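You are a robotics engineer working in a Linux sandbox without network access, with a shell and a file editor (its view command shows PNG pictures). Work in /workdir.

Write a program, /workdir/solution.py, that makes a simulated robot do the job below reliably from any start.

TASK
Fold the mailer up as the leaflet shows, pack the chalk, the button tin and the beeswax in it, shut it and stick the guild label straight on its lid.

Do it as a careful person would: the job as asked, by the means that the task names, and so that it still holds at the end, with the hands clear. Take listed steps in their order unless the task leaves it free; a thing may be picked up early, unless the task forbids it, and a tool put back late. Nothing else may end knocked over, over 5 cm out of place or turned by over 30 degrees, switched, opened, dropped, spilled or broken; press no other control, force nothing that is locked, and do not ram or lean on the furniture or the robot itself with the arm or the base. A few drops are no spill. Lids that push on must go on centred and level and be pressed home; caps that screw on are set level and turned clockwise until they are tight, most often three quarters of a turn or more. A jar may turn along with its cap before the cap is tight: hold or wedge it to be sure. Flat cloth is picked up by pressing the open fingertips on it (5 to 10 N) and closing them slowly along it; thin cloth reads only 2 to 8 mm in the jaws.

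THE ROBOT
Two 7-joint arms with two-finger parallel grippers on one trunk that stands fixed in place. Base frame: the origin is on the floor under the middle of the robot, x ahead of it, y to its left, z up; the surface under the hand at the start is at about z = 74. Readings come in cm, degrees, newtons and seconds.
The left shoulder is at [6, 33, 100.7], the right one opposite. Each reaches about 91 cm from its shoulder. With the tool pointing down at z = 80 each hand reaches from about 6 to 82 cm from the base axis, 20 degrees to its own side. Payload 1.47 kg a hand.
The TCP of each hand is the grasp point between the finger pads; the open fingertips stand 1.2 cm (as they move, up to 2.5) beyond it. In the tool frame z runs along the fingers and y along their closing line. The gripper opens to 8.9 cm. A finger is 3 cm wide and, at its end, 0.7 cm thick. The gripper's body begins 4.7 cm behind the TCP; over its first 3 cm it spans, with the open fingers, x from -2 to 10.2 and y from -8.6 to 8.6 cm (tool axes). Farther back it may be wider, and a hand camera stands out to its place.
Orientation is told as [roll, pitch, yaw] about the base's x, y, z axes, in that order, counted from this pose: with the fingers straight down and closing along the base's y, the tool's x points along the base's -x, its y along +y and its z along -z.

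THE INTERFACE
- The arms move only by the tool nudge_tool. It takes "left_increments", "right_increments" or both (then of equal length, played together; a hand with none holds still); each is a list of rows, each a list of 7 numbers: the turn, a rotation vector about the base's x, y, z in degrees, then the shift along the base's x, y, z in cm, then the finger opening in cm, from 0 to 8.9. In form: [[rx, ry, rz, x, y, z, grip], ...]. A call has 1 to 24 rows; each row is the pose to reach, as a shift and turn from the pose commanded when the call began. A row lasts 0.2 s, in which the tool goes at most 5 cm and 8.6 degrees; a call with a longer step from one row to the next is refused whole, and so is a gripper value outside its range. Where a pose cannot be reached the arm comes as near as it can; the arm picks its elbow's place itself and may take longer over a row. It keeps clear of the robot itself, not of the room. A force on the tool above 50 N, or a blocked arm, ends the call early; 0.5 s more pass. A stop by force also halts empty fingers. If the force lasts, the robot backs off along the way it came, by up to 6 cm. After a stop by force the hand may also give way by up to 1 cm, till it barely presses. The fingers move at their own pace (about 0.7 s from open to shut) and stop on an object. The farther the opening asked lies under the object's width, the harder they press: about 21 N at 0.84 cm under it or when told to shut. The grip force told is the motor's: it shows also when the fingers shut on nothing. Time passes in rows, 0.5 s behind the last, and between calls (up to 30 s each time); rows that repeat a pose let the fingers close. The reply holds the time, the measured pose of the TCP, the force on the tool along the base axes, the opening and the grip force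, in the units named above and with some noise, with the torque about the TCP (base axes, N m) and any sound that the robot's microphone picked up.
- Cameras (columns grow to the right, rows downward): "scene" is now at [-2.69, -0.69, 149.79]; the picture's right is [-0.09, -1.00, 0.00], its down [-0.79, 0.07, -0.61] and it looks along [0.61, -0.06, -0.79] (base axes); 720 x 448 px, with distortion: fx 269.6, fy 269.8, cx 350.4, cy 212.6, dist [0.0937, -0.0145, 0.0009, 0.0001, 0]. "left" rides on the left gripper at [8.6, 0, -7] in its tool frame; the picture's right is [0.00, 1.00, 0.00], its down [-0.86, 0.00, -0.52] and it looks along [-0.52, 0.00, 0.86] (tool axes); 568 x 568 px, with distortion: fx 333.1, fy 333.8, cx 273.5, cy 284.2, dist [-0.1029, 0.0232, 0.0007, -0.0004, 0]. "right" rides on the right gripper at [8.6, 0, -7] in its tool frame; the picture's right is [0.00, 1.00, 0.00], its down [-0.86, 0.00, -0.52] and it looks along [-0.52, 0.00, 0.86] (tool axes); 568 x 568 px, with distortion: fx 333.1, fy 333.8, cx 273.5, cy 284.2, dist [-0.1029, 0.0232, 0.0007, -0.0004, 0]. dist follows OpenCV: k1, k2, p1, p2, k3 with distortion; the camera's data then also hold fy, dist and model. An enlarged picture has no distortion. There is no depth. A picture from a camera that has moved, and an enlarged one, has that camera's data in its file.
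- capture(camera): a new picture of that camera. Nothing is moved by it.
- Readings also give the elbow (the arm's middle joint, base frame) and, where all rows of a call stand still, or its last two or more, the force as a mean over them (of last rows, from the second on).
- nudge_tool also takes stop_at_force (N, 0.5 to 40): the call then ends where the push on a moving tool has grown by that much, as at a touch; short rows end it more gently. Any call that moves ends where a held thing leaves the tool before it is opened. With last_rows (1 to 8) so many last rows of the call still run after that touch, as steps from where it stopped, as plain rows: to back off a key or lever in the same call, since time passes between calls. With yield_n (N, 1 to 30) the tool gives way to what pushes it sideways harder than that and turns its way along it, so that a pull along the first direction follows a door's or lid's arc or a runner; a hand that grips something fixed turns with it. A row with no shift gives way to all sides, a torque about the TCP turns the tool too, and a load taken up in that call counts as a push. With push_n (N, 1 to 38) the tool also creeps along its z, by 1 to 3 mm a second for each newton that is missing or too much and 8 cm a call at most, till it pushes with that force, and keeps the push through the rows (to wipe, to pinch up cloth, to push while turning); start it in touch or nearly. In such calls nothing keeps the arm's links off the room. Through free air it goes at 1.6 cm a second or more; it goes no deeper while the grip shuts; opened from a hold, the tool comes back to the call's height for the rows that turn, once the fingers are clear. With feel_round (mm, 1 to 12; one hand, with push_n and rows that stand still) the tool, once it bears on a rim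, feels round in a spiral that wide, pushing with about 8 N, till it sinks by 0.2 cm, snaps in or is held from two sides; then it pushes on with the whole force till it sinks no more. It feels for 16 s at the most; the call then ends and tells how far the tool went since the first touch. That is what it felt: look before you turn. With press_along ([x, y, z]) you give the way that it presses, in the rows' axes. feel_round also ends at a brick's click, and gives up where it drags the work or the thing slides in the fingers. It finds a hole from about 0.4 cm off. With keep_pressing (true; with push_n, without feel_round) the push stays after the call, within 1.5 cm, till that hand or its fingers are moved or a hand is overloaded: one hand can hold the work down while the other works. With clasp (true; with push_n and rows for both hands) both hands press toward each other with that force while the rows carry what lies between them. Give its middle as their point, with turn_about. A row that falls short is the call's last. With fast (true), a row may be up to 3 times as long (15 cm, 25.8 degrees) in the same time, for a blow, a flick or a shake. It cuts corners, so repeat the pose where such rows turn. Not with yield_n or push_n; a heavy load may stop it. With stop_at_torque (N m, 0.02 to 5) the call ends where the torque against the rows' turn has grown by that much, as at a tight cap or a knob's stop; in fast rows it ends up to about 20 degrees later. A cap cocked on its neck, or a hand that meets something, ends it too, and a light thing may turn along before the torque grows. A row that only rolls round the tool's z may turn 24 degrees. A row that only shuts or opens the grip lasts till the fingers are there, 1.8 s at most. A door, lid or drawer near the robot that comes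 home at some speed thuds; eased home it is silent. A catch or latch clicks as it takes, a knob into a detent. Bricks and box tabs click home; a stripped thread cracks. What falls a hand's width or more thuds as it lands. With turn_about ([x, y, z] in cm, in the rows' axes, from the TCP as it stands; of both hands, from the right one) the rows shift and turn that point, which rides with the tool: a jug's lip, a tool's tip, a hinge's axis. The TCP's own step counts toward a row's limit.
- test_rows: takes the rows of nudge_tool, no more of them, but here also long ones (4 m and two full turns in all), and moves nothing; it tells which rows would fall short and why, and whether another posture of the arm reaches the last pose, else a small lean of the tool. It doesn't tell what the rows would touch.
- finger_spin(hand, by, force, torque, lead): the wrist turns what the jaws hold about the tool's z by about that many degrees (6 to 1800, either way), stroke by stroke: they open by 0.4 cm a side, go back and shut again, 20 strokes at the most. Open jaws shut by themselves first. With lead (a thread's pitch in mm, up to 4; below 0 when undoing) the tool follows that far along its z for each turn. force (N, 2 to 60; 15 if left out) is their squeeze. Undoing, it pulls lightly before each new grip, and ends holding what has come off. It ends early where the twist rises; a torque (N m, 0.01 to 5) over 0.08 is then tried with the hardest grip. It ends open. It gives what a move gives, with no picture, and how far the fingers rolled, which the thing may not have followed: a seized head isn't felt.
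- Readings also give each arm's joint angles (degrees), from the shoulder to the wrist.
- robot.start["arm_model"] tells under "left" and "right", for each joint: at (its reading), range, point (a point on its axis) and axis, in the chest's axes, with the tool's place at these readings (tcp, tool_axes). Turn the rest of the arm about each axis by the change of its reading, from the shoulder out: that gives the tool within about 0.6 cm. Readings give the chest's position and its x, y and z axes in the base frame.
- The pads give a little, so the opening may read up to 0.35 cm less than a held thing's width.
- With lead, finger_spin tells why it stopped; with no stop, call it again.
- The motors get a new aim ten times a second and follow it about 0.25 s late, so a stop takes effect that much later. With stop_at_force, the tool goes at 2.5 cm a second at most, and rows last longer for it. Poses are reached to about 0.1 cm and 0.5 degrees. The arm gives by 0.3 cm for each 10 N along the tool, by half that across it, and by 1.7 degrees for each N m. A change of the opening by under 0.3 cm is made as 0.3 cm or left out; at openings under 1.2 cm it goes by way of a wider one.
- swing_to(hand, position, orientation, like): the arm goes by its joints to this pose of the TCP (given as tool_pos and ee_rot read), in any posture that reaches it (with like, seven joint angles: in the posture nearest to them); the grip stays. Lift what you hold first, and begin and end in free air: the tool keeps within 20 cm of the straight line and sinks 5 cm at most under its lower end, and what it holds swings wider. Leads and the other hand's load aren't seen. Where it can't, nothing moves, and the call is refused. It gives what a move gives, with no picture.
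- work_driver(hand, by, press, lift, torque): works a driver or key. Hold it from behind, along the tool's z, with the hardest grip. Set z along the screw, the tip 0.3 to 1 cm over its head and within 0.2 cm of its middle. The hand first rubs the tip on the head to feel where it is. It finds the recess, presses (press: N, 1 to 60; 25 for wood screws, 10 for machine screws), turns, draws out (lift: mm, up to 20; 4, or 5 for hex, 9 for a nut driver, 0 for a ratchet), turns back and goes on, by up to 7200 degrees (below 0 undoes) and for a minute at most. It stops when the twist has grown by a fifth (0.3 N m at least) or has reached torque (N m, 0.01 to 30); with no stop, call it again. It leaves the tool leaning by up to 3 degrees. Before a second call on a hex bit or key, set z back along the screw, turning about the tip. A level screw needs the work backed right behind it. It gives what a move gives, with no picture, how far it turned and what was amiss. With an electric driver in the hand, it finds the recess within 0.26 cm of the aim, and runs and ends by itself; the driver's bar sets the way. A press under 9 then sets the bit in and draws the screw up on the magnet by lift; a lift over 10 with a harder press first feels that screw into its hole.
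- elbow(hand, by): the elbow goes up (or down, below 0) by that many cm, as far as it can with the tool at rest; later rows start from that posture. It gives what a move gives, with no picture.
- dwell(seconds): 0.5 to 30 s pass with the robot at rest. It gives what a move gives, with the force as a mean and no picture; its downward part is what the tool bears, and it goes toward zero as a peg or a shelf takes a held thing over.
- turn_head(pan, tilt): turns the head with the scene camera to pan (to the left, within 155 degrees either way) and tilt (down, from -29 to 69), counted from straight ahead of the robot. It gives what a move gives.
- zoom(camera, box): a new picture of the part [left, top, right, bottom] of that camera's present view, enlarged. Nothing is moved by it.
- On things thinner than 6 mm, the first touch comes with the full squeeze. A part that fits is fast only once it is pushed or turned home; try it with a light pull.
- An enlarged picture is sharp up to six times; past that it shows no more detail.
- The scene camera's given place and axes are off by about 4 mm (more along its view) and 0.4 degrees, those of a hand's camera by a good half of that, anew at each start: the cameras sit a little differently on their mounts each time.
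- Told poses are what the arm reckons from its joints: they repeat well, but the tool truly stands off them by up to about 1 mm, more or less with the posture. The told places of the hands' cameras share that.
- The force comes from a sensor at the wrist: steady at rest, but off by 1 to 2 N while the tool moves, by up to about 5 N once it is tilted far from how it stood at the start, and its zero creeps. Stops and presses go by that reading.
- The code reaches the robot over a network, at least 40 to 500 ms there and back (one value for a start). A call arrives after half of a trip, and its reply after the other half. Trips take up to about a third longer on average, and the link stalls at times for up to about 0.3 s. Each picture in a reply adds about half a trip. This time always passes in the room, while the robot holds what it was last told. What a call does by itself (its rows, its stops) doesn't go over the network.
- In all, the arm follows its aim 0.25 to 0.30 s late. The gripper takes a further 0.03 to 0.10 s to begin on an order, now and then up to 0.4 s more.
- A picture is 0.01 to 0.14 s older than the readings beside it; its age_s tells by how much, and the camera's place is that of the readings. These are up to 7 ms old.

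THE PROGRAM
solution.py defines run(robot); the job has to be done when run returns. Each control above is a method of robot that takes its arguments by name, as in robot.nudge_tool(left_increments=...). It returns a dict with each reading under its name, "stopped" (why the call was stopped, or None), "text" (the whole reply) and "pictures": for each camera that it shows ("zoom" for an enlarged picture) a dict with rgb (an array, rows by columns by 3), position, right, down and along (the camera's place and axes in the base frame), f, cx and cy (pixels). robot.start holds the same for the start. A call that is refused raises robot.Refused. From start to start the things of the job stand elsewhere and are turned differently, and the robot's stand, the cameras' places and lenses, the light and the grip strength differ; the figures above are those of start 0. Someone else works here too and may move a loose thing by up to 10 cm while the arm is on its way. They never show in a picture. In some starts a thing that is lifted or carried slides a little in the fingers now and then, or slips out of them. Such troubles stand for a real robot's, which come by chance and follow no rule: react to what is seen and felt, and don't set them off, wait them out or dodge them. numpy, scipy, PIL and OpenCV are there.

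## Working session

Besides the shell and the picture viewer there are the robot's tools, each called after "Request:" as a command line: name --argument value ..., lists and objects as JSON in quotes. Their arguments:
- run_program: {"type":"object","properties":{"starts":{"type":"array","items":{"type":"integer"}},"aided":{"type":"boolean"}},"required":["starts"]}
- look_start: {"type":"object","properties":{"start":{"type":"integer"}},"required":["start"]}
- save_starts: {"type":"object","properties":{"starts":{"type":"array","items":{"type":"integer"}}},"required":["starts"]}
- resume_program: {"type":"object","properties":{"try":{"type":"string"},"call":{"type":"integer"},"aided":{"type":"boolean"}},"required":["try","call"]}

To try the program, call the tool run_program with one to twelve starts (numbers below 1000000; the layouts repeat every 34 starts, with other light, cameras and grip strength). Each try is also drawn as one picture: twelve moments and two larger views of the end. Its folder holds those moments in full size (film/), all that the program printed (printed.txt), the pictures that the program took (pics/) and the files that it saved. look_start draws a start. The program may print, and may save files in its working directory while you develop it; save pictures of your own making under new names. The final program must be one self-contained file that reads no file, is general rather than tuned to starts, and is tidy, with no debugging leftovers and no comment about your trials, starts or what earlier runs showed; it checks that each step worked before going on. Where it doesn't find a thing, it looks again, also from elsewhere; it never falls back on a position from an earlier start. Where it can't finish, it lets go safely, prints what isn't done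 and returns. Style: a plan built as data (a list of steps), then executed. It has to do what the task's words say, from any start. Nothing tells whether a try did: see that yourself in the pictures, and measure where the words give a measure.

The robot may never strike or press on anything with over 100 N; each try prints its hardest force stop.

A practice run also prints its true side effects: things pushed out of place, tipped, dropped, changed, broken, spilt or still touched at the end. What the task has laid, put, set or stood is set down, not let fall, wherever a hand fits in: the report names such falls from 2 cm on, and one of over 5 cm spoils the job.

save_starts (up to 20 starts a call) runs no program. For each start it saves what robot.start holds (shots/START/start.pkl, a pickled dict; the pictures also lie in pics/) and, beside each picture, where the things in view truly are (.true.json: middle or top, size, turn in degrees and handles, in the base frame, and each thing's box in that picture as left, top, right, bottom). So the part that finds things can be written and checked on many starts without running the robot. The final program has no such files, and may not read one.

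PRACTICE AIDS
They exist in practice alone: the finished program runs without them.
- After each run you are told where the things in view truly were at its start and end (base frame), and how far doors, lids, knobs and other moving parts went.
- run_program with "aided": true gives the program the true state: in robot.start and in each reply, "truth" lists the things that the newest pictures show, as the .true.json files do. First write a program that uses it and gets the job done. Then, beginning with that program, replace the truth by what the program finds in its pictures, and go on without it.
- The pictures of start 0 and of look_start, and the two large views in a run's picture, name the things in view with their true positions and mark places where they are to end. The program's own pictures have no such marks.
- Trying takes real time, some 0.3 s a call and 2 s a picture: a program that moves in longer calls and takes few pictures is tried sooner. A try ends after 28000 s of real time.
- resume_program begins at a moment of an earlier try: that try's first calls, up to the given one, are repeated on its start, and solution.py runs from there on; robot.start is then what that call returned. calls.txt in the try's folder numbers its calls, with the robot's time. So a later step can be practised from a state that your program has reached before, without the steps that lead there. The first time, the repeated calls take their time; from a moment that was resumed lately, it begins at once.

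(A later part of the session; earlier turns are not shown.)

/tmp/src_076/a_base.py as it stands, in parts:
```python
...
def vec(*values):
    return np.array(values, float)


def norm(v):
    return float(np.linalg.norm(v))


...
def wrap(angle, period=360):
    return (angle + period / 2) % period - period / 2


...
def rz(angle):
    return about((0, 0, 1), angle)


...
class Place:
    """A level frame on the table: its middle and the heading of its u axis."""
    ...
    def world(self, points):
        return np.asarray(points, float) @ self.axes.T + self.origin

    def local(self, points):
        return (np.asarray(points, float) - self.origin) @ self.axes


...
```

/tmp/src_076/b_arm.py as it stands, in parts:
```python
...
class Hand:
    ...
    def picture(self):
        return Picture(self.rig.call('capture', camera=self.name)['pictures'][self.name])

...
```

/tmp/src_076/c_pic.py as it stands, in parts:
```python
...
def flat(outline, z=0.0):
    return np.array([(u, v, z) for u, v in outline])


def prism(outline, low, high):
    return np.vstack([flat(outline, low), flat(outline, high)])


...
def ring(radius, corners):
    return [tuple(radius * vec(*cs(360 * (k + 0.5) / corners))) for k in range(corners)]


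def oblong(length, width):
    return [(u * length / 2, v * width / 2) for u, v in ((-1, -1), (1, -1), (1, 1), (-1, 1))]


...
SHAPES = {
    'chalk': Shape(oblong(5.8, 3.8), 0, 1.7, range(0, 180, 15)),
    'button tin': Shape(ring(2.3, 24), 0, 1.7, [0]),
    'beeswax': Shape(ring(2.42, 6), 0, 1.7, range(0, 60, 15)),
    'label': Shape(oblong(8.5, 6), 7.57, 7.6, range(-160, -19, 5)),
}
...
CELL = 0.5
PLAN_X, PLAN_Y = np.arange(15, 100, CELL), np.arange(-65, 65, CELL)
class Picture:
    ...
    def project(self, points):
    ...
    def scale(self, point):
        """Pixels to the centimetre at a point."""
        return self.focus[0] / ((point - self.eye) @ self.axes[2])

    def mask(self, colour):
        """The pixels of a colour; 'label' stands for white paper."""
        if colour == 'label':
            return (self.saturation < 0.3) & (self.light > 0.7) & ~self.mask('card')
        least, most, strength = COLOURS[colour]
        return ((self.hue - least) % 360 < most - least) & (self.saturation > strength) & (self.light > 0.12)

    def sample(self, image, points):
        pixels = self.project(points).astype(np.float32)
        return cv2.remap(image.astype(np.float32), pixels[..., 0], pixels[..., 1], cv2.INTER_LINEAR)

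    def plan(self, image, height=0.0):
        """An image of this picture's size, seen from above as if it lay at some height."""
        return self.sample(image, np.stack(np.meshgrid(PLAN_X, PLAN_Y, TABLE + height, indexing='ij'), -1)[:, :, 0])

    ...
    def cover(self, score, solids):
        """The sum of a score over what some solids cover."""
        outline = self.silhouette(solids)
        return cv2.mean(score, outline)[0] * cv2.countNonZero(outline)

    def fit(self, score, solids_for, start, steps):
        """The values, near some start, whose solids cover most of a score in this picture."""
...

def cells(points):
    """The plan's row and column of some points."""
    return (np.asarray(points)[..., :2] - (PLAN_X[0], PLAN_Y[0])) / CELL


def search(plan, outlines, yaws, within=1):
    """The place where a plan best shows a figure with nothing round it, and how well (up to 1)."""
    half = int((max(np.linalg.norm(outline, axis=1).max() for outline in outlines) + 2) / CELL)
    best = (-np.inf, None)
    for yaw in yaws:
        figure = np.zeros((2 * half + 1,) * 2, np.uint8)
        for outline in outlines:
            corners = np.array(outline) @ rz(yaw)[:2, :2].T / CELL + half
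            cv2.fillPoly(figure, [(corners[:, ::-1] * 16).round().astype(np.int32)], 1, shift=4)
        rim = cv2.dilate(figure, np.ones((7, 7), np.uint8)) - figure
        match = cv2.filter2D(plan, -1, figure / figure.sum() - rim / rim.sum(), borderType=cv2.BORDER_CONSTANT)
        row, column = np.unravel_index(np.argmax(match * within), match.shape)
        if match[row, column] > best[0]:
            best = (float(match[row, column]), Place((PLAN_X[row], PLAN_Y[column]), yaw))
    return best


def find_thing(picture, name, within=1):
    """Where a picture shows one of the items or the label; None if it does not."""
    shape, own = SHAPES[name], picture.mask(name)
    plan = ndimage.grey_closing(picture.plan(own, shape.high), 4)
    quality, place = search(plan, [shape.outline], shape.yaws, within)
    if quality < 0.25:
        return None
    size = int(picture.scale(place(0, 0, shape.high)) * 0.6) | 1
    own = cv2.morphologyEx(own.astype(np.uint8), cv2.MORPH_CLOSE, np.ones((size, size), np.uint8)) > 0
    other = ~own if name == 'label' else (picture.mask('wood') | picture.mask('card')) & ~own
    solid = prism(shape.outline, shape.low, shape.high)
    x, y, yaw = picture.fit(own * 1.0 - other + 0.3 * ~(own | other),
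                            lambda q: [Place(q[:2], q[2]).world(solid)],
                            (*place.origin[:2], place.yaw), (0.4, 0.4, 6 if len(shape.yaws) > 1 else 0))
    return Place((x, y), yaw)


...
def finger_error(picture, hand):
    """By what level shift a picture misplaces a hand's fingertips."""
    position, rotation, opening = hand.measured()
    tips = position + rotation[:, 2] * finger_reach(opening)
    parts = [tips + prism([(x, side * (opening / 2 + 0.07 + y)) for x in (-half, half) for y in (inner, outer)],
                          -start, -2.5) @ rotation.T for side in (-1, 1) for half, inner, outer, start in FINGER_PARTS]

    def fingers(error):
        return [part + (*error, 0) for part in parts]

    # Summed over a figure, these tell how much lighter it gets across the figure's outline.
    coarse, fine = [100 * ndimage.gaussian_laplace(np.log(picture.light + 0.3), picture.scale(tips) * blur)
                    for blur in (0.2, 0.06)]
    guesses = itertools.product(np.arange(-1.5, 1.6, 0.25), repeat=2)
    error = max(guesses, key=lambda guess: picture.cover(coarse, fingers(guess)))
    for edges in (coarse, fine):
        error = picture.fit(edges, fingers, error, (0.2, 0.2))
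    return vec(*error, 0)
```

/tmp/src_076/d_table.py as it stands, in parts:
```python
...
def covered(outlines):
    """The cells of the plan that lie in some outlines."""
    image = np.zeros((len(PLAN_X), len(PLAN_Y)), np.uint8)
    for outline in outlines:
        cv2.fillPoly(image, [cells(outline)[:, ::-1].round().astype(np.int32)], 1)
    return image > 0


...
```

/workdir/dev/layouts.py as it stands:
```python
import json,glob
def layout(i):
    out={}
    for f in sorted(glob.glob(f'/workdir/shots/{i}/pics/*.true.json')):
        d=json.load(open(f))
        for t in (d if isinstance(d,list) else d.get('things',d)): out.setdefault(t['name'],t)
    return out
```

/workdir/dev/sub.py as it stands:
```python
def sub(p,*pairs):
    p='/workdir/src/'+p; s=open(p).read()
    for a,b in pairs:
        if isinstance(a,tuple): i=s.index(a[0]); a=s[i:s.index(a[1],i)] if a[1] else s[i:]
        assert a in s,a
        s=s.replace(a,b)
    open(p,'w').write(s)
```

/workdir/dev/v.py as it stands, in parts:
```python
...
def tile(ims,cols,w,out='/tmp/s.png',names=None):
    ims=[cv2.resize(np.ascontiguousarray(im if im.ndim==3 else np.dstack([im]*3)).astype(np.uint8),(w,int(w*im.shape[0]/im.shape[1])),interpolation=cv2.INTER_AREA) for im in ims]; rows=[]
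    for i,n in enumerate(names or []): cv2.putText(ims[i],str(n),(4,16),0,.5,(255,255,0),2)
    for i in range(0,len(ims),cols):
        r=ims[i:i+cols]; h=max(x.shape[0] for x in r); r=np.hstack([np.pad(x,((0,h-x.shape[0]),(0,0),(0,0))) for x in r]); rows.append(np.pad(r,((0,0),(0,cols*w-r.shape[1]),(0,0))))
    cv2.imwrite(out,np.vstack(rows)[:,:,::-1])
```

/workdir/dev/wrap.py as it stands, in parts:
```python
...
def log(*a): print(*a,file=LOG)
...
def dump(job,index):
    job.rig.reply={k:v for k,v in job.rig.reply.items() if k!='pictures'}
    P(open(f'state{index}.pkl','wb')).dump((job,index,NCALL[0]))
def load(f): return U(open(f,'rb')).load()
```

```bash
cd /workdir; for d in runs/07[456]_start*; do echo -n "${d:5} "; awk '/^== 2/{f=1} f&&/see mailer/{printf "%s %s %s %s %s | ", $4,$5,$6,$7,$8; exit}' $d/log.txt; grep -m1 "fold_front_wall:24" $d/log.txt | cut -d' ' -f5-8 | tr '\n' ' '; grep -m1 "fold_front_wall:26" $d/log.txt | cut -d' ' -f5-9 | cut -c1-60; done; ls runs/076_start123/p03*; cat dev/showfit.py | head -30
```

```text
074_start102 [-0.07 -0.03] 0.0 [46.23 2.27] | 074_start103 [-0.1 -0.05] 0.3 [48.9 1.75] | 074_start105 [-0.17 -0.08] 0.0 [46.13 1.72] | 074_start106 [ 0. -0.08] 0.1 [46.3 | 074_start107 074_start108 [-0.03 -0.1 ] 0.0 [46.18 | 074_start109 [-0.15 -0. ] 0.2 [46.25 | 074_start110 [-0.15 0.02] -0.5 [46.25 1.72] | 075_start103 [ 0.13 -0.15] 0.1 [49.03 |  l(-3.17,1.52,1.08) F(4,-7,26) w4.15  r(4.07,-10.57,0.48) F(1,-2,-4) w0.00 fw=28
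075_start105 [ 0.15 -0.08] 0.0 [46.15 |  l(-3.14,1.47,1.07) F(4,-8,26) w4.15  r(4.05,-10.59,0.43) F(1,-2,-3) w0.00 fw=28
075_start107 [ 0.03 -0.05] 0.0 [48.93 |  l(-3.11,1.44,1.06) F(5,-7,26) w4.16  r(4.01,-10.54,0.42) F(2,-3,-4) w0.00 fw=27
075_start109 [-0.02 0.05] 0.4 [46.18 1.85] |  l(-3.10,1.51,1.04) F(7,-9,27) w4.14  r(4.08,-10.56,0.50) F(-0,-2,-4) w0.00 fw=28
075_start111 [ 0. -0.03] -0.2 [49. |  l(-3.09,1.47,1.11) F(8,-6,26) w4.20  r(4.05,-10.50,0.42) F(-0,-3,-3) w0.00 fw=27
075_start112 [ 0.08 -0.03] -0.4 [46.18 |  l(-3.30,1.57,1.08) F(5,-7,25) w4.20  r(3.98,-10.50,0.50) F(-0,-2,-3) w0.00 fw=30
075_start113 [ 0.18 -0.08] 0.0 [46.18 |  l(-3.10,1.51,1.06) F(8,-8,26) w4.06  r(4.04,-10.60,0.40) F(0,-3,-3) w0.00 bw=3
075_start114 [ 0.13 -0.05] 0.4 [49.53 |  l(-3.14,1.51,1.08) F(5,-7,26) w4.16  r(4.02,-10.60,0.43) F(1,-2,-3) w0.00 fw=28
075_start115 [0.02 0.05] -0.4 [46.22 1.95] |  l(-3.12,1.49,0.98) F(5,-7,26) w4.20  r(4.03,-10.58,0.51) F(-0,-3,-4) w0.00 fw=28
075_start116 [ 0.05 -0. ] 0.1 |  l(-3.15,1.47,1.07) F(6,-8,26) w4.21  r(4.05,-10.56,0.43) F(1,-2,-3) w0.00 fw=28
075_start117 [ 0.12 -0.03] 0.5 [46.22 |  l(-3.15,1.49,1.06) F(7,-8,27) w4.24  r(4.03,-10.60,0.41) F(0,-3,-3) w0.00 fw=26
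075_start118 [0.02 0.1 ] -0.5 [46.22 |  l(-3.12,1.50,0.85) F(6,-7,27) w4.08  r(4.01,-10.63,0.39) F(0,-2,-4) w0.00 fw=25
076_start103 [ 0.03 -0. ] 0.1 |  l(-3.13,1.46,1.07) F(6,-7,27) w4.19  r(4.06,-10.59,0.42) F(-0,-2,-4) w0.00 fw=27
076_start105 [-0.12 -0.03] -0.1 [45.98 1.87] |  l(-3.18,1.46,1.08) F(4,-8,25) w4.15  r(4.06,-10.52,0.43) F(1,-3,-2) w0.00 fw=28
076_start114 [ 0.05 -0.05] 0.1 [49.25 |  l(-3.10,1.44,1.09) F(6,-7,26) w4.21  r(4.05,-10.51,0.40) F(1,-3,-3) w0.00 fw=27
076_start118 [0.02 0.02] -0.4 [46.22 2.02] |  l(-3.19,1.57,0.87) F(4,-5,24) w4.05  r(4.03,-10.51,0.48) F(-0,-2,-4) w0.00 fw=28
076_start119 [ 0.1 -0. ] -0.8 |  l(-3.11,1.48,1.06) F(5,-7,26) w4.20  r(4.02,-10.61,0.38) F(1,-3,-3) w0.00 fw=28
076_start120 [ 0.1 -0.05] 0.0 [49. |  l(-3.10,1.44,1.07) F(5,-7,27) w4.14  r(4.03,-10.62,0.39) F(0,-2,-3) w0.00 fw=26
076_start121 [ 0.02 -0.08] 0.7 [46.22 |  l(-3.07,1.46,1.06) F(6,-8,26) w4.25  r(4.05,-10.63,0.43) F(1,-3,-3) w0.00 fw=29
076_start122 [-0.02 -0.1 ] 0.9 [46.18 |  l(-3.11,1.39,1.00) F(6,-9,26) w4.16  r(4.04,-10.57,0.39) F(1,-2,-4) w0.00 fw=28
076_start123 076_start124 [0.02 0.12] -0.4 [46.22 2.02] |  l(-3.12,1.46,1.03) F(5,-6,26) w4.16  r(4.03,-10.59,0.42) F(0,-3,-2) w0.00 fw=27
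076_start125 [ 0.13 -0. ] -0.4 |  l(-3.15,1.50,1.07) F(5,-6,25) w4.16  r(4.07,-10.60,0.41) F(-0,-2,-3) w0.00 bw=2
076_start126 [ 0.23 -0.03] -0.1 [49.13 |  l(-3.10,1.45,1.07) F(6,-7,26) w4.20  r(4.03,-10.99,-3.48) F(-0,-0,0) w0.00 
runs/076_start123/p035_pick_up.pkl
runs/076_start123/p039_pick_up.pkl
import sys; sys.path.insert(0,'/workdir/dev'); import v, cv2, numpy as np
S=v.src(''); ims=[]
for f in sys.argv[1:]:
    p=v.pic(f); t=p.extra['truth']['mailer']; box=S['Place'](t['centre'],t['yaw']); cr=p.extra['creases']
    o=p.silhouette([box.world(c) for c in S['folded'](cr)]); a=p.rgb.copy(); a[cv2.morphologyEx(o,cv2.MORPH_GRADIENT,np.ones((2,2),np.uint8))>0]=(0,255,255)
    m=np.zeros_like(a); m[p.mask('card')]=(255,120,160); m[p.mask('wood')]=(120,80,20); m[p.mask('beeswax')]=(255,255,0); m[p.mask('chalk')]=(0,255,0); m[p.mask('button tin')]=(0,0,255); m[p.mask('label')]=255
    ims+=[a,m]
v.tile(ims,4 if len(ims)>4 else 2,360 if len(ims)>4 else 600)
```

```bash
cd /workdir; python3 dev/showfit.py runs/076_start123/p035_pick_up.pkl runs/076_start123/p039_pick_up.pkl; dev/lg 076_start114 10 10 | head -30; dev/lg 076_start126 1 1 | head -12
```

```text
== 10 pack the beeswax call 265
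 see beeswax: None
267 t542 sw pick_up:9 l(32.69,10.89,12.53) F(0,1,0) w5.29
268 t544 pick_up:9 l(32.63,10.84,12.78) F(0,1,0) w6.55
269 t545 pick_up:10 l(32.58,10.83,6.81) F(0,1,0) w6.55
 see beeswax: err [ 0.2 -0.5] -21.0
271 t548 pick_up:27 l(32.62,10.76,12.76) w6.55
272 t550 sw pick_up:9 l(32.59,11.71,12.75) w6.55
273 t551 pick_up:10 l(32.65,11.68,6.78) F(0,1,0) w6.55
 see beeswax: err [-0.02 -0.35] 9.0
275 t554 pick_up:27 l(32.63,11.65,12.86) F(0,1,0) w6.55
276 t555 sw pick_up:9 l(32.94,11.39,12.81) F(0,1,0) w6.55
277 t557 pick_up:10 l(32.91,11.34,6.78) F(0,1,0) w6.55
 see beeswax: err [ 0.23 -0.5 ] -24.4
279 t559 pick_up:27 l(32.90,11.34,12.76) F(0,1,0) w6.55
280 t561 sw pick_up:9 l(32.58,11.75,12.77) F(0,1,0) w6.55
281 t563 pick_up:10 l(32.59,11.72,6.77) F(0,1,0) w6.55
 see beeswax: err [ 0. -0.3] 5.2
283 t565 pick_up:27 l(32.56,11.73,12.84) F(0,1,-1) w6.55
 !! TROUBLE the beeswax could not be taken
284 t566 let_go:8 l(32.49,11.54,13.40) F(0,0,-1) w8.56
285 t568 let_go:9 l(31.60,9.26,19.96) w8.56
286 t569 let_go:10 l(31.62,9.28,19.93) F(0,1,0) w8.56
287 t571 let_go:11 l(31.62,9.28,19.94) F(0,1,0) w8.56
 !! TROUBLE the beeswax could not be taken
288 t572 let_go:8 r(23.93,-4.09,18.22) w5.45
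289 t574 let_go:9 r(23.96,-7.91,24.03) w5.45
290 t575 let_go:10 r(23.96,-7.90,24.05) w5.45
291 t576 let_go:11 r(26.30,-8.04,24.02) w5.45
 see mailer: err [-0.05 -0.05] 0.3 [47.05 2.65] -86.7 {'lid': 4} misfit 0.0 |
== 1 bring the flat mailer to the front of the table call 12
13 t26 hands_aside:5 l(-52.02,13.03,14.01) w7.00
14 t30 sw hands_aside:6 l(-34.03,44.03,29.10) w7.00
15 t32 hands_aside:5 r(52.00,-12.98,14.00) F(0,0,-1) w7.00
16 t36 sw hands_aside:6 r(33.97,-44.01,29.17) F(0,0,-1) w7.00
 see mailer: err [ 0.08 -0.05] 0.0 [67.98 -4.95] 132.0 {} misfit 0.0 |
 see button tin: err [-0.1  0.08] 0.0
 see beeswax: err [0.02 0.22] -6.0
 see chalk: err [0. 0.1] 1.4
18 t44 sw pick_up:9 l(-27.31,-10.63,12.58) w7.00
19 t46 pick_up:9 l(-27.29,-10.62,12.45) w6.60
20 t47 pick_up:10 l(-27.34,-10.62,6.44) w6.60
```

View /tmp/s.png

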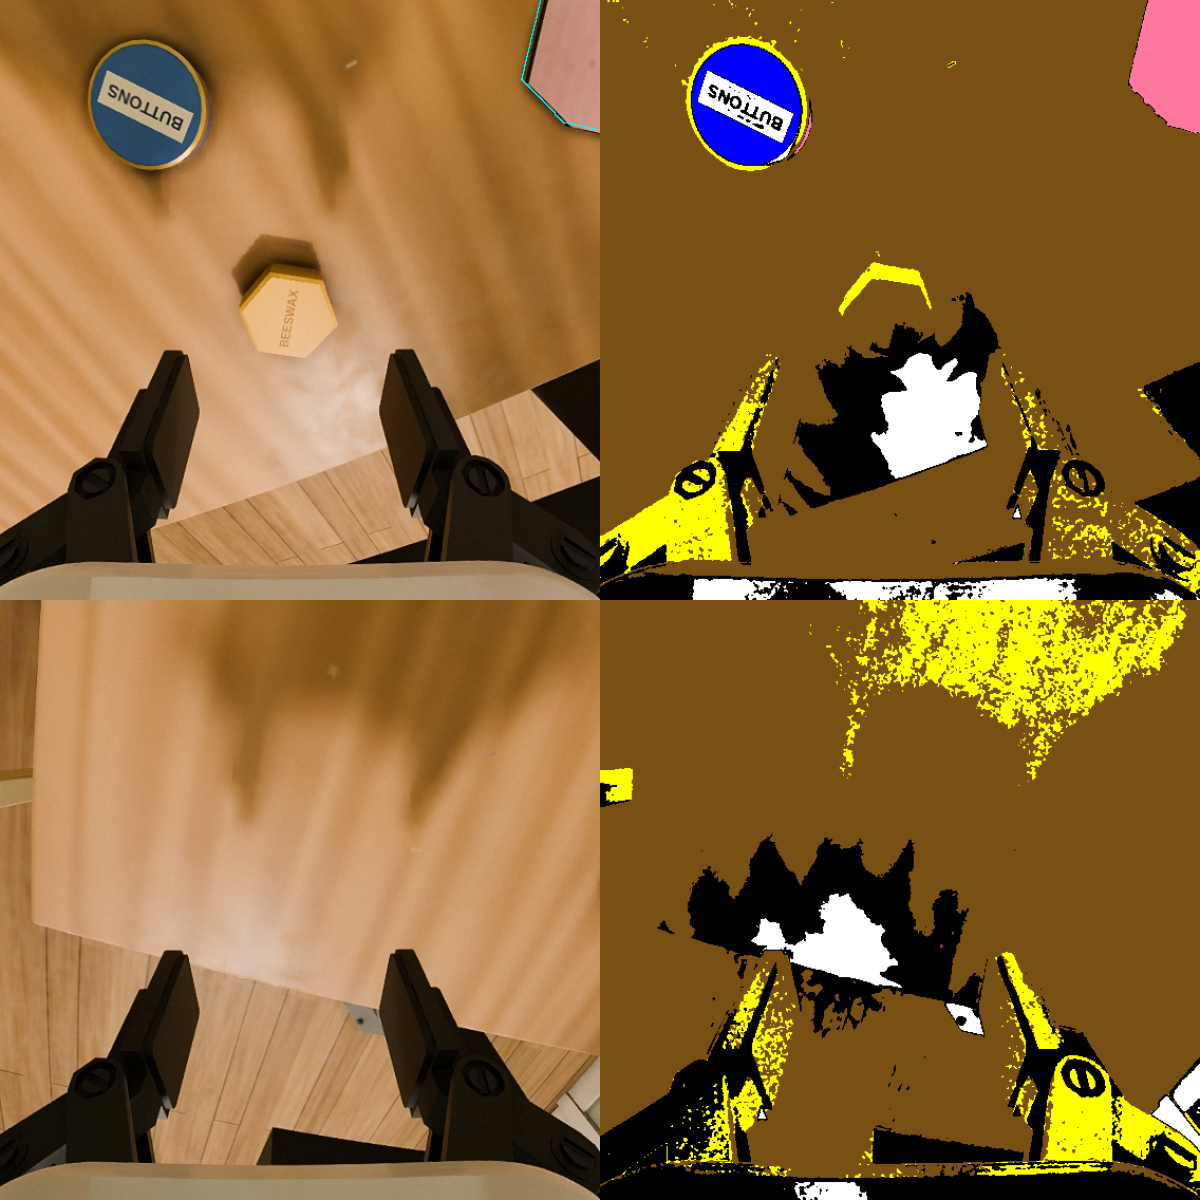

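```bash
cd /workdir; cat dev/v.py; ls runs/07*/ | grep -o "^p[0-9]*_.*pkl" | sed 's/^p[0-9]*_//' | sort | uniq -c; ls -d runs/0[5-7]* | sed 's/_.*//' | uniq -c | tr '\n' ' '; ls shots | wc -l; df -h /workdir | tail -1
```

```text
import sys,pickle,glob,os,json; sys.path[:0]=['/workdir/dev','/workdir']
import numpy as np, cv2
from layouts import layout
NS={}
def src(*parts):
    for p in parts:
        for f in sorted(glob.glob(f'/workdir/src/{p}*.py')): exec(compile(open(f).read(),f,'exec'),NS)
    return NS
def pic(f):
    d=pickle.load(open(glob.glob(f)[0],"rb")); p=NS["Picture"](dict(rgb=d["rgb"] if d["rgb"].ndim==3 else cv2.imdecode(d["rgb"],1),position=d["eye"],right=d["axes"][0],down=d["axes"][1],along=d["axes"][2],f=d["focus"][0],fy=d["focus"][1],cx=d["centre"][0],cy=d["centre"][1],dist=d["distortion"])); p.extra=d.get("extra"); return p
def tile(ims,cols,w,out='/tmp/s.png',names=None):
    ims=[cv2.resize(np.ascontiguousarray(im if im.ndim==3 else np.dstack([im]*3)).astype(np.uint8),(w,int(w*im.shape[0]/im.shape[1])),interpolation=cv2.INTER_AREA) for im in ims]; rows=[]
    for i,n in enumerate(names or []): cv2.putText(ims[i],str(n),(4,16),0,.5,(255,255,0),2)
    for i in range(0,len(ims),cols):
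        r=ims[i:i+cols]; h=max(x.shape[0] for x in r); r=np.hstack([np.pad(x,((0,h-x.shape[0]),(0,0),(0,0))) for x in r]); rows.append(np.pad(r,((0,0),(0,cols*w-r.shape[1]),(0,0))))
    cv2.imwrite(out,np.vstack(rows)[:,:,::-1])
     64 calibrate.pkl
     54 face_label.pkl
    273 fit.pkl
    139 lies_inside.pkl
    431 look.pkl
    140 overview.pkl
    217 pick_up.pkl
     26 rub_label_down.pkl
      1 see_label.pkl
     26 stick_label.pkl
      1 runs/050       1 runs/051       1 runs/052       1 runs/053       1 runs/054       1 runs/055       1 runs/056       1 runs/057       1 runs/058       1 runs/059       1 runs/060       1 runs/061       1 runs/062       1 runs/063       4 runs/064       4 runs/065       3 runs/066       3 runs/067       1 runs/068       1 runs/069       1 runs/070       1 runs/071       1 runs/072       1 runs/073       8 runs/074      12 runs/075      12 runs/076 34
/dev/vda        252G  6.4G   75G   8% /
```

```bash
cd /workdir; cat > /tmp/wax.py <<'E'
import sys,re,glob,pickle; sys.path.insert(0,'/workdir/dev'); import v, cv2, numpy as np
S=v.src(''); globals().update(S)
def cases(kinds=('pick_up','overview'),runs='07[4-9]'):
    for k in kinds:
        for f in sorted(glob.glob(f'/workdir/runs/{runs}*/p*_{k}.pkl')):
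            yield f,k
if __name__=='__main__':
    ims=[];names=[]
    for f,k in cases(('pick_up',)):
        p=v.pic(f); t=p.extra['truth'].get('beeswax')
        if not t: continue
        px=p.project(vec(*t['centre']))
        if abs(px[0]-275)<70 and 200<px[1]<400:
            x,y=px.astype(int); ims.append(p.rgb[y-90:y+90,x-90:x+90]); names.append(f.split('/')[-2][1:3]+f.split('/')[-2][9:])
    print(len(ims)); v.tile(ims[:60],10,140,names=names[:60])
E
python3 /tmp/wax.py
```

```text
78
```

View /tmp/s.png

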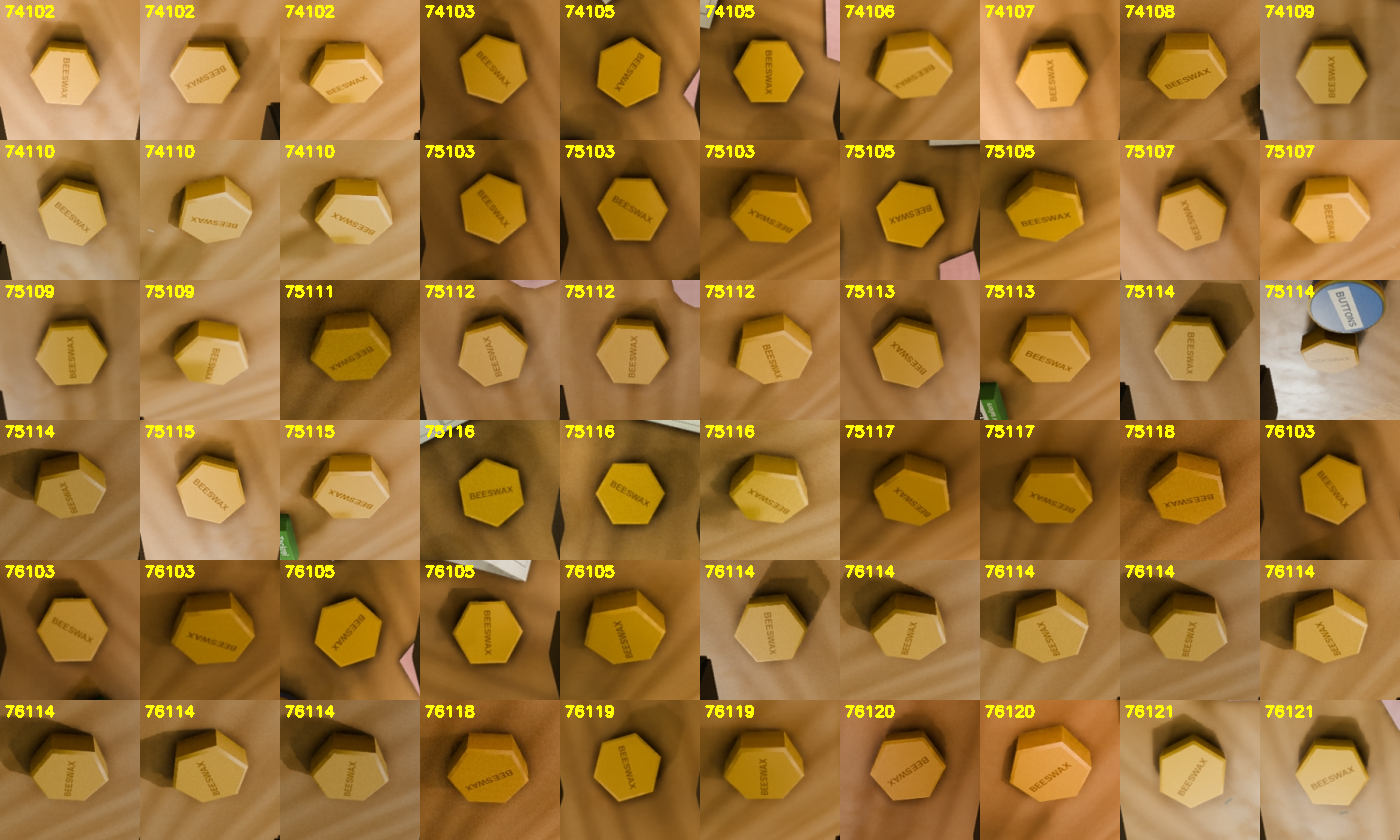

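```bash
cd /workdir; cat > /tmp/wax2.py <<'E'
import sys; sys.path.insert(0,'/tmp')
from wax import *
D=[]
for f,k in cases():
    p=v.pic(f); t=p.extra['truth'].get('beeswax')
    if not t or t['centre'][2]>75: continue
    c=vec(*t['centre']); px=p.project(c); h,w=p.rgb.shape[:2]
    if k=='pick_up' and not(abs(px[0]-275)<200 and 60<px[1]<400): continue
    if not(20<px[0]<w-20 and 20<px[1]<h-20): continue
    D.append((f,k,c,t['yaw']))
pickle.dump(D,open('/tmp/waxD.pkl','wb')); print(len(D),sum(d[1]=='pick_up' for d in D))
E
python3 /tmp/wax2.py; cat > /tmp/wax3.py <<'E'
import sys; sys.path.insert(0,'/tmp')
from wax import *
D=pickle.load(open('/tmp/waxD.pkl','rb'))
sh=SHAPES['beeswax']; half=9
def kernel(yaw,rw=7):
    figure = np.zeros((2 * half + 1,) * 2, np.uint8)
    corners = np.array(sh.outline) @ rz(yaw)[:2, :2].T / CELL + half
    cv2.fillPoly(figure, [(corners[:, ::-1] * 16).round().astype(np.int32)], 1, shift=4)
    rim = cv2.dilate(figure, np.ones((rw, rw), np.uint8)) - figure
    return figure / figure.sum() - rim / rim.sum()
K=[kernel(y) for y in sh.yaws]
def feats(p):
    warm=(p.hue>-8)&(p.hue<20)&(p.saturation>0.2)&(p.light>.25)
    ch=p.saturation*p.light
    return dict(mask=p.mask('beeswax')*1., hue=np.clip(p.hue,-4,10)*warm/7, A=np.clip(p.hue,-4,10)*ch*warm/4, A2=np.clip(p.hue+4,0,14)*ch*warm/5, A3=np.clip(p.hue+8,0,18)*ch*warm/5, A4=np.clip(p.hue+4,0,14)*np.minimum(p.light,1.5)*warm/7)
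R={}
for f,k,c,yaw in D:
    p=v.pic(f); d=np.hypot(PLAN_X[:,None]-c[0],PLAN_Y[None]-c[1])
    W=(d<12) if k=='pick_up' else np.outer((PLAN_X > 43) & (PLAN_X < 88), np.abs(PLAN_Y) < 57)
    for n,im in feats(p).items():
        pl=p.plan(im,1.7); m=np.max([cv2.filter2D(pl,-1,kk,borderType=cv2.BORDER_CONSTANT) for kk in K],0)
        R.setdefault((k,n),[]).append((m[d<1.2].max(),m[W&(d>3)].max(),f[14:]))
for key,r in R.items():
    a=np.array([x[:2] for x in r]); ratio=a[:,0]/np.maximum(a[:,1],1e-3); o=np.argsort(ratio)
    print(key,'true',np.percentile(a[:,0],[0,2,10,50]).round(2),'false',np.percentile(a[:,1],[50,90,98,100]).round(2),'ratio',ratio[o[:6]].round(2),r[o[0]][2],r[o[1]][2])
E
python3 /tmp/wax3.py
```

```text
228 116
('pick_up', 'mask') true [0.14 0.14 0.19 0.84] false [0.2  0.43 0.6  0.69] ratio [0.37 0.38 0.55 0.72 0.72 0.76] 076_start123/p020_pick_up.pkl 076_start125/p036_pick_up.pkl
('pick_up', 'hue') true [0.05 0.31 0.51 0.75] false [0.26 0.51 0.67 0.76] ratio [0.24 0.65 0.78 0.88 0.93 0.99] 075_start105/p258_pick_up.pkl 076_start125/p036_pick_up.pkl
('pick_up', 'A') true [0.16 0.34 0.5  1.09] false [0.24 0.43 0.66 1.  ] ratio [0.41 0.86 0.89 1.01 1.04 1.39] 075_start105/p258_pick_up.pkl 074_start108/p222_pick_up.pkl
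('pick_up', 'A2') true [0.1  0.29 0.48 1.1 ] false [0.3  0.43 0.66 1.1 ] ratio [0.21 0.57 0.6  0.73 1.02 1.04] 075_start105/p258_pick_up.pkl 076_start123/p020_pick_up.pkl
('pick_up', 'A3') true [0.02 0.31 0.57 1.35] false [0.49 0.63 0.82 1.4 ] ratio [0.05 0.14 0.49 0.64 0.68 0.96] 076_start123/p020_pick_up.pkl 075_start105/p258_pick_up.pkl
('pick_up', 'A4') true [0.07 0.27 0.66 1.03] false [0.29 0.57 1.04 1.2 ] ratio [0.23 0.25 0.62 0.72 0.79 0.99] 075_start105/p258_pick_up.pkl 076_start123/p020_pick_up.pkl
('overview', 'mask') true [0.42 0.72 0.83 0.86] false [0.3  0.5  0.53 0.56] ratio [1.57 1.61 1.62 1.62 1.63 1.63] 076_start114/p017_overview.pkl 074_start103/p017_overview.pkl
('overview', 'hue') true [0.51 0.55 0.61 0.74] false [0.38 0.54 0.67 0.81] ratio [1.   1.01 1.03 1.1  1.15 1.17] 075_start113/p059_overview.pkl 074_start102/p069_overview.pkl
('overview', 'A') true [0.66 0.7  0.99 1.55] false [0.39 0.61 0.78 0.82] ratio [1.8  1.8  1.88 1.91 1.95 1.98] 075_start109/p074_overview.pkl 075_start109/p059_overview.pkl
('overview', 'A2') true [0.57 0.62 0.91 1.5 ] false [0.37 0.6  0.71 0.75] ratio [1.86 1.87 1.99 2.02 2.07 2.1 ] 075_start109/p074_overview.pkl 075_start109/p059_overview.pkl
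('overview', 'A3') true [0.62 0.68 1.04 1.75] false [0.59 0.69 0.81 0.84] ratio [1.26 1.38 1.46 1.51 1.6  1.63] 074_start110/p033_overview.pkl 074_start102/p054_overview.pkl
('overview', 'A4') true [0.74 0.83 0.99 1.25] false [0.33 0.55 0.74 0.88] ratio [1.63 1.71 1.81 1.85 2.06 2.24] 074_start106/p049_overview.pkl 074_start106/p033_overview.pkl
```

```bash
cd /workdir; cat > /tmp/wax4.py <<'E'
import sys; sys.path.insert(0,'/tmp')
from wax import *
D=pickle.load(open('/tmp/waxD.pkl','rb'))
sh=SHAPES['beeswax']; solid=prism(sh.outline,0,1.7); top=flat(sh.outline,1.7)
def feat(p,off=0):
    warm=(p.hue>-8)&(p.hue<20)&(p.saturation>0.2)&(p.light>.25)
    return np.clip(p.hue+off,-4,10+off)*p.saturation*p.light*warm/4
def m_old(p,W): return find_thing(p,'beeswax',W)
def m_level(p,W,off=0):
    A=feat(p,off); q,pl=search(p.plan(A,1.7),[sh.outline],sh.yaws,W)
    level=np.mean(p.sample(A,pl.world(flat(ring(3.2,24),1.7))[None]))+q/2
    x,y,yaw=p.fit(np.clip(A-level,-q/2,q/2),lambda q:[Place(q[:2],q[2]).world(solid)],(*pl.origin[:2],pl.yaw),(.4,.4,6)); return Place((x,y),yaw)
def m_level2(p,W): return m_level(p,W,2)
def m_edge(p,W,off=0,blur=.1):
    A=feat(p,off); q,pl=search(p.plan(A,1.7),[sh.outline],sh.yaws,W)
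    s=p.scale(pl.origin); G=np.log(p.rgb[...,1].astype(np.float32)+10)
    E=-100*ndimage.gaussian_laplace(G,max(.7,s*blur))
    best=max((p.fit(E,lambda q:[Place(q[:2],q[2]).world(top)],(*pl.origin[:2],y),(.3,.3,6)) for y in (0,20,40)),key=lambda q:p.cover(E,[Place(q[:2],q[2]).world(top)]))
    return Place(best[:2],best[2])
def m_edge2(p,W): return m_edge(p,W,2,.2)
def m_lap(p,W,off=2,blur=.15):
    A=feat(p,off); q,pl=search(p.plan(A,1.7),[sh.outline],sh.yaws,W)
    E=-100*ndimage.gaussian_laplace(A,max(.7,p.scale(pl.origin)*blur)); f=lambda q:[Place(q[:2],q[2]).world(solid)]
    best=max((p.fit(E,f,(*pl.origin[:2],y),(.3,.3,6)) for y in (0,20,40)),key=lambda q:p.cover(E,f(q)))
    return Place(best[:2],best[2])
R={}
for f,k,c,yaw in D:
    p=v.pic(f); d=np.hypot(PLAN_X[:,None]-c[0],PLAN_Y[None]-c[1])
    W=(d<12) if k=='pick_up' else np.outer((PLAN_X > 43) & (PLAN_X < 88), np.abs(PLAN_Y) < 57)
    if k=='pick_up' and (abs(p.project(c)[0]-275)>90 or p.project(c)[1]<200): k='off'
    for m in (m_old,m_level,m_level2,m_edge,m_edge2,m_lap):
        pl=m(p,W); R.setdefault((k,m.__name__),[]).append((99,30,f) if pl is None else (norm(pl.origin[:2]-c[:2]),abs(wrap(pl.yaw-yaw,60)),f[14:]))
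for key,r in sorted(R.items()):
    a=np.array([x[:2] for x in r]); o=np.argsort(-a[:,0])
    print(key,len(a),'pos',np.percentile(a[:,0],[50,90]).round(2),a[o[:4],0].round(1),'yaw',np.percentile(a[:,1],[50,90]).round(0),np.sort(a[:,1])[::-1][:4].round(),r[o[0]][2][:18],r[o[1]][2][:18])
E
time python3 /tmp/wax4.py
```

```text
('off', 'm_edge') 34 pos [0.37 1.8 ] [3.2 2.4 2.3 2. ] yaw [ 1. 15.] [24. 18. 17. 16.] 075_start105/p258_ 074_start108/p222_
('off', 'm_edge2') 34 pos [0.39 1.97] [3.3 2.9 2.4 2.1] yaw [ 1. 14.] [26. 18. 15. 14.] 074_start108/p222_ 075_start105/p258_
('off', 'm_lap') 34 pos [0.32 1.46] [4.  3.5 2.4 1.5] yaw [ 2. 15.] [26. 18. 15. 15.] 075_start105/p258_ 074_start108/p222_
('off', 'm_level') 34 pos [0.42 0.78] [2.5 0.9 0.8 0.8] yaw [ 3. 16.] [28. 25. 24. 17.] 074_start108/p222_ 076_start123/p020_
('off', 'm_level2') 34 pos [0.48 1.13] [3.7 2.7 1.4 1.2] yaw [ 2. 14.] [28. 18. 17. 15.] 074_start108/p222_ 075_start105/p258_
('off', 'm_old') 34 pos [0.4  8.02] [99.  99.  13.6 11. ] yaw [ 2. 16.] [30. 30. 21. 17.] /workdir/runs/075_ /workdir/runs/076_
('overview', 'm_edge') 112 pos [0.49 0.8 ] [1.2 1.1 1.  1. ] yaw [2. 5.] [8. 6. 6. 6.] 076_start122/p069_ 076_start122/p084_
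('overview', 'm_edge2') 112 pos [0.5  0.79] [1.1 1.1 1.  0.9] yaw [2. 5.] [8. 8. 6. 6.] 076_start122/p069_ 076_start122/p084_
('overview', 'm_lap') 112 pos [0.44 0.76] [1.2 1.2 1.  0.9] yaw [ 6. 15.] [22. 21. 20. 20.] 076_start122/p069_ 076_start122/p084_
('overview', 'm_level') 112 pos [0.34 0.68] [1.  0.9 0.9 0.8] yaw [ 8. 18.] [25. 23. 23. 22.] 075_start114/p079_ 076_start125/p017_
('overview', 'm_level2') 112 pos [0.34 0.62] [0.9 0.8 0.8 0.8] yaw [ 8. 18.] [25. 23. 23. 23.] 076_start125/p017_ 075_start114/p079_
('overview', 'm_old') 112 pos [0.36 0.77] [1.1 1.1 0.9 0.8] yaw [ 8. 19.] [28. 25. 24. 22.] 075_start114/p094_ 075_start114/p079_
('pick_up', 'm_edge') 82 pos [0.25 0.49] [0.7 0.7 0.6 0.6] yaw [1. 2.] [4. 2. 2. 2.] 075_start107/p246_ 075_start105/p254_
('pick_up', 'm_edge2') 82 pos [0.25 0.51] [0.7 0.7 0.6 0.6] yaw [1. 2.] [24.  9.  7.  3.] 074_start106/p214_ 075_start105/p254_
('pick_up', 'm_lap') 82 pos [0.26 0.5 ] [1.2 0.6 0.6 0.6] yaw [1. 2.] [23.  4.  4.  4.] 075_start114/p274_ 074_start102/p239_
('pick_up', 'm_level') 82 pos [0.22 0.57] [1.  1.  0.9 0.8] yaw [2. 7.] [23. 21. 13. 11.] 076_start123/p112_ 076_start123/p035_
('pick_up', 'm_level2') 82 pos [0.23 0.45] [1.  0.8 0.7 0.7] yaw [2. 8.] [19. 16. 13. 11.] 076_start123/p035_ 075_start105/p236_
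('pick_up', 'm_old') 82 pos [ 0.32 16.36] [99. 99. 99. 99.] yaw [ 2. 21.] [30. 30. 30. 30.] /workdir/runs/076_ /workdir/runs/076_
real	3m41.007s
user	3m40.937s
sys	0m0.425s
```

```bash
cd /workdir; python3 - <<'E'
import sys; sys.path.insert(0,'dev')
from sub import sub
sub('c_pic.py',
("    def sample(self, image, points):",'''    def yellowness(self):
        """By how much the pixels of a warm colour are yellower than the table; little so in shadows."""
        warm = (self.hue > -8) & (self.hue < 20) & (self.saturation > 0.2) & (self.light > 0.25)
        return np.clip(self.hue, -4, 10) / 5.5 * self.saturation * self.light * warm

    def edges(self, blur):
        """Summed over a figure, this tells how much lighter it gets outward across the figure's outline."""
        return 100 * ndimage.gaussian_laplace(np.log(self.rgb[..., 1] + 10.0), max(blur, 0.7))

    def sample(self, image, points):'''),
("np.argmax(match * within), match.shape)\n        if match[row, column] > best[0]:","np.argmax(match), match.shape)\n        if match[row, column] > best[0]:"),
("        row, column = np.unravel_index(np.argmax(match), match.shape)","        match = match * within\n        row, column = np.unravel_index(np.argmax(match), match.shape)"),
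("def find_thing(picture, name, within=1):\n    \"\"\"Where a picture shows one of the items or the label; None if it does not.\"\"\"\n",
'''def find_beeswax(picture, within):
    """The wax is almost of the table's colour, so its place is taken from the outline of its top."""
    shape = SHAPES['beeswax']
    quality, place = search(picture.plan(picture.yellowness(), shape.high), [shape.outline], shape.yaws, within)
    if quality < 0.25:
        return None
    score = -picture.edges(0.1 * picture.scale(place.origin))

    def top(values):
        return [Place(values[:2], values[2]).world(flat(shape.outline, shape.high))]

    fits = [picture.fit(score, top, (*place.origin[:2], yaw), (0.3, 0.3, 6)) for yaw in (0, 20, 40)]
    x, y, yaw = max(fits, key=lambda values: picture.cover(score, top(values)))
    return Place((x, y), yaw)


def find_thing(picture, name, within=1):
    """Where a picture shows one of the items or the label; None if it does not."""
    if name == 'beeswax':
        return find_beeswax(picture, within)
'''),
)
E
cat > /tmp/wax5.py <<'E'
import sys; sys.path.insert(0,'/tmp')
from wax import *
sh=SHAPES['beeswax']; Y=[];N=[]
for f,k in cases(('lies_inside',)):
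    p=v.pic(f); T=p.extra['truth']; B=Place(*p.extra['box']); t=T['beeswax']; c=B.local(t['centre']); W=covered([B.world(flat(oblong(16,9)))])
    q,_=search(p.plan(p.yellowness(),1.7),[sh.outline],sh.yaws,W); pl=find_thing(p,'beeswax',W)
    if abs(c[0])<9 and abs(c[1])<5: Y.append((round(q,2),pl and round(norm(pl.origin[:2]-t['centre'][:2]),1),pl and B.local(pl.origin)[:2].round(1).tolist(),f[14:32]))
    else: N.append((round(q,2),f[14:32]))
print(len(Y),sorted(Y)[:4],sorted(Y,key=lambda y:-(y[1] or 0))[:4]); print(len(N),sorted(N)[-4:])
E
python3 /tmp/wax5.py
```

```text
69 [(0.32, 0.2, [4.8, 1.3], '075_start115/p270_'), (0.35, 0.2, [4.8, 1.3], '075_start115/p255_'), (0.36, 0.2, [4.8, 1.3], '075_start115/p254_'), (0.42, 0.1, [4.8, 0.8], '075_start109/p251_')] [(1.19, 0.3, [4.6, 1.7], '076_start114/p314_'), (1.19, 0.3, [4.6, 1.7], '076_start114/p315_'), (1.08, 0.3, [4.6, 1.7], '076_start114/p328_'), (0.42, 0.2, [4.9, 0.8], '075_start109/p267_')]
70 [(0.13, '076_start118/p203_'), (0.13, '076_start118/p204_'), (0.13, '076_start124/p231_'), (0.13, '076_start124/p232_')]
```

```bash
cd /workdir; python3 - <<'E'
import sys; sys.path.insert(0,'dev')
from sub import sub
sub('c_pic.py',("np.clip(self.hue, -4, 10) / 5.5","np.clip(self.hue + 2, -2, 12) / 5.5"),
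("""    # Summed over a figure, these tell how much lighter it gets across the figure's outline.
    coarse, fine = [100 * ndimage.gaussian_laplace(np.log(picture.light + 0.3), picture.scale(tips) * blur)
                    for blur in (0.2, 0.06)]
""","""    coarse, fine = [edges(picture.light + 0.3, picture.scale(tips) * blur) for blur in (0.2, 0.06)]
"""),
(("    def edges(self, blur):","    def sample("),""),
("score = -picture.edges(0.1 * picture.scale(place.origin))","score = -edges(picture.rgb[..., 1] + 10.0, max(0.1 * picture.scale(place.origin), 0.7))"),
("def cells(points):",'''def edges(light, blur):
    """Summed over a figure, this tells how much lighter it gets outward across the figure's outline."""
    return 100 * ndimage.gaussian_laplace(np.log(light), blur)


def cells(points):'''),
("""    for edges in (coarse, fine):
        error = picture.fit(edges, fingers""","""    for score in (coarse, fine):
        error = picture.fit(score, fingers"""))
E
python3 /tmp/wax5.py & sed -i 's/for m in (m_old,.*):/for m in (m_old,):/' /tmp/wax4.py; python3 /tmp/wax4.py; wait
```

```text
69 [(0.56, 0.2, [4.8, 1.3], '075_start115/p270_'), (0.58, 0.2, [4.8, 1.3], '075_start115/p254_'), (0.58, 0.2, [4.8, 1.3], '075_start115/p255_'), (0.68, 0.1, [4.8, 0.8], '075_start109/p251_')] [(1.6, 0.3, [4.6, 1.7], '076_start114/p314_'), (1.6, 0.3, [4.6, 1.7], '076_start114/p315_'), (1.48, 0.3, [4.6, 1.7], '076_start114/p328_'), (0.69, 0.2, [4.9, 0.8], '075_start109/p267_')]
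70 [(0.07, '075_start114/p286_'), (0.08, '076_start114/p293_'), (0.11, '076_start114/p265_'), (0.11, '076_start114/p266_')]
('off', 'm_old') 34 pos [0.37 2.31] [99.   2.7  2.5  2.4] yaw [ 1. 17.] [30. 24. 22. 18.] /workdir/runs/076_ 075_start105/p258_
('overview', 'm_old') 112 pos [0.49 0.8 ] [1.1 1.1 1.  1. ] yaw [2. 5.] [8. 6. 6. 6.] 076_start122/p069_ 076_start122/p084_
('pick_up', 'm_old') 82 pos [0.25 0.49] [0.7 0.7 0.6 0.6] yaw [1. 2.] [4. 2. 2. 2.] 075_start107/p246_ 075_start105/p254_
```

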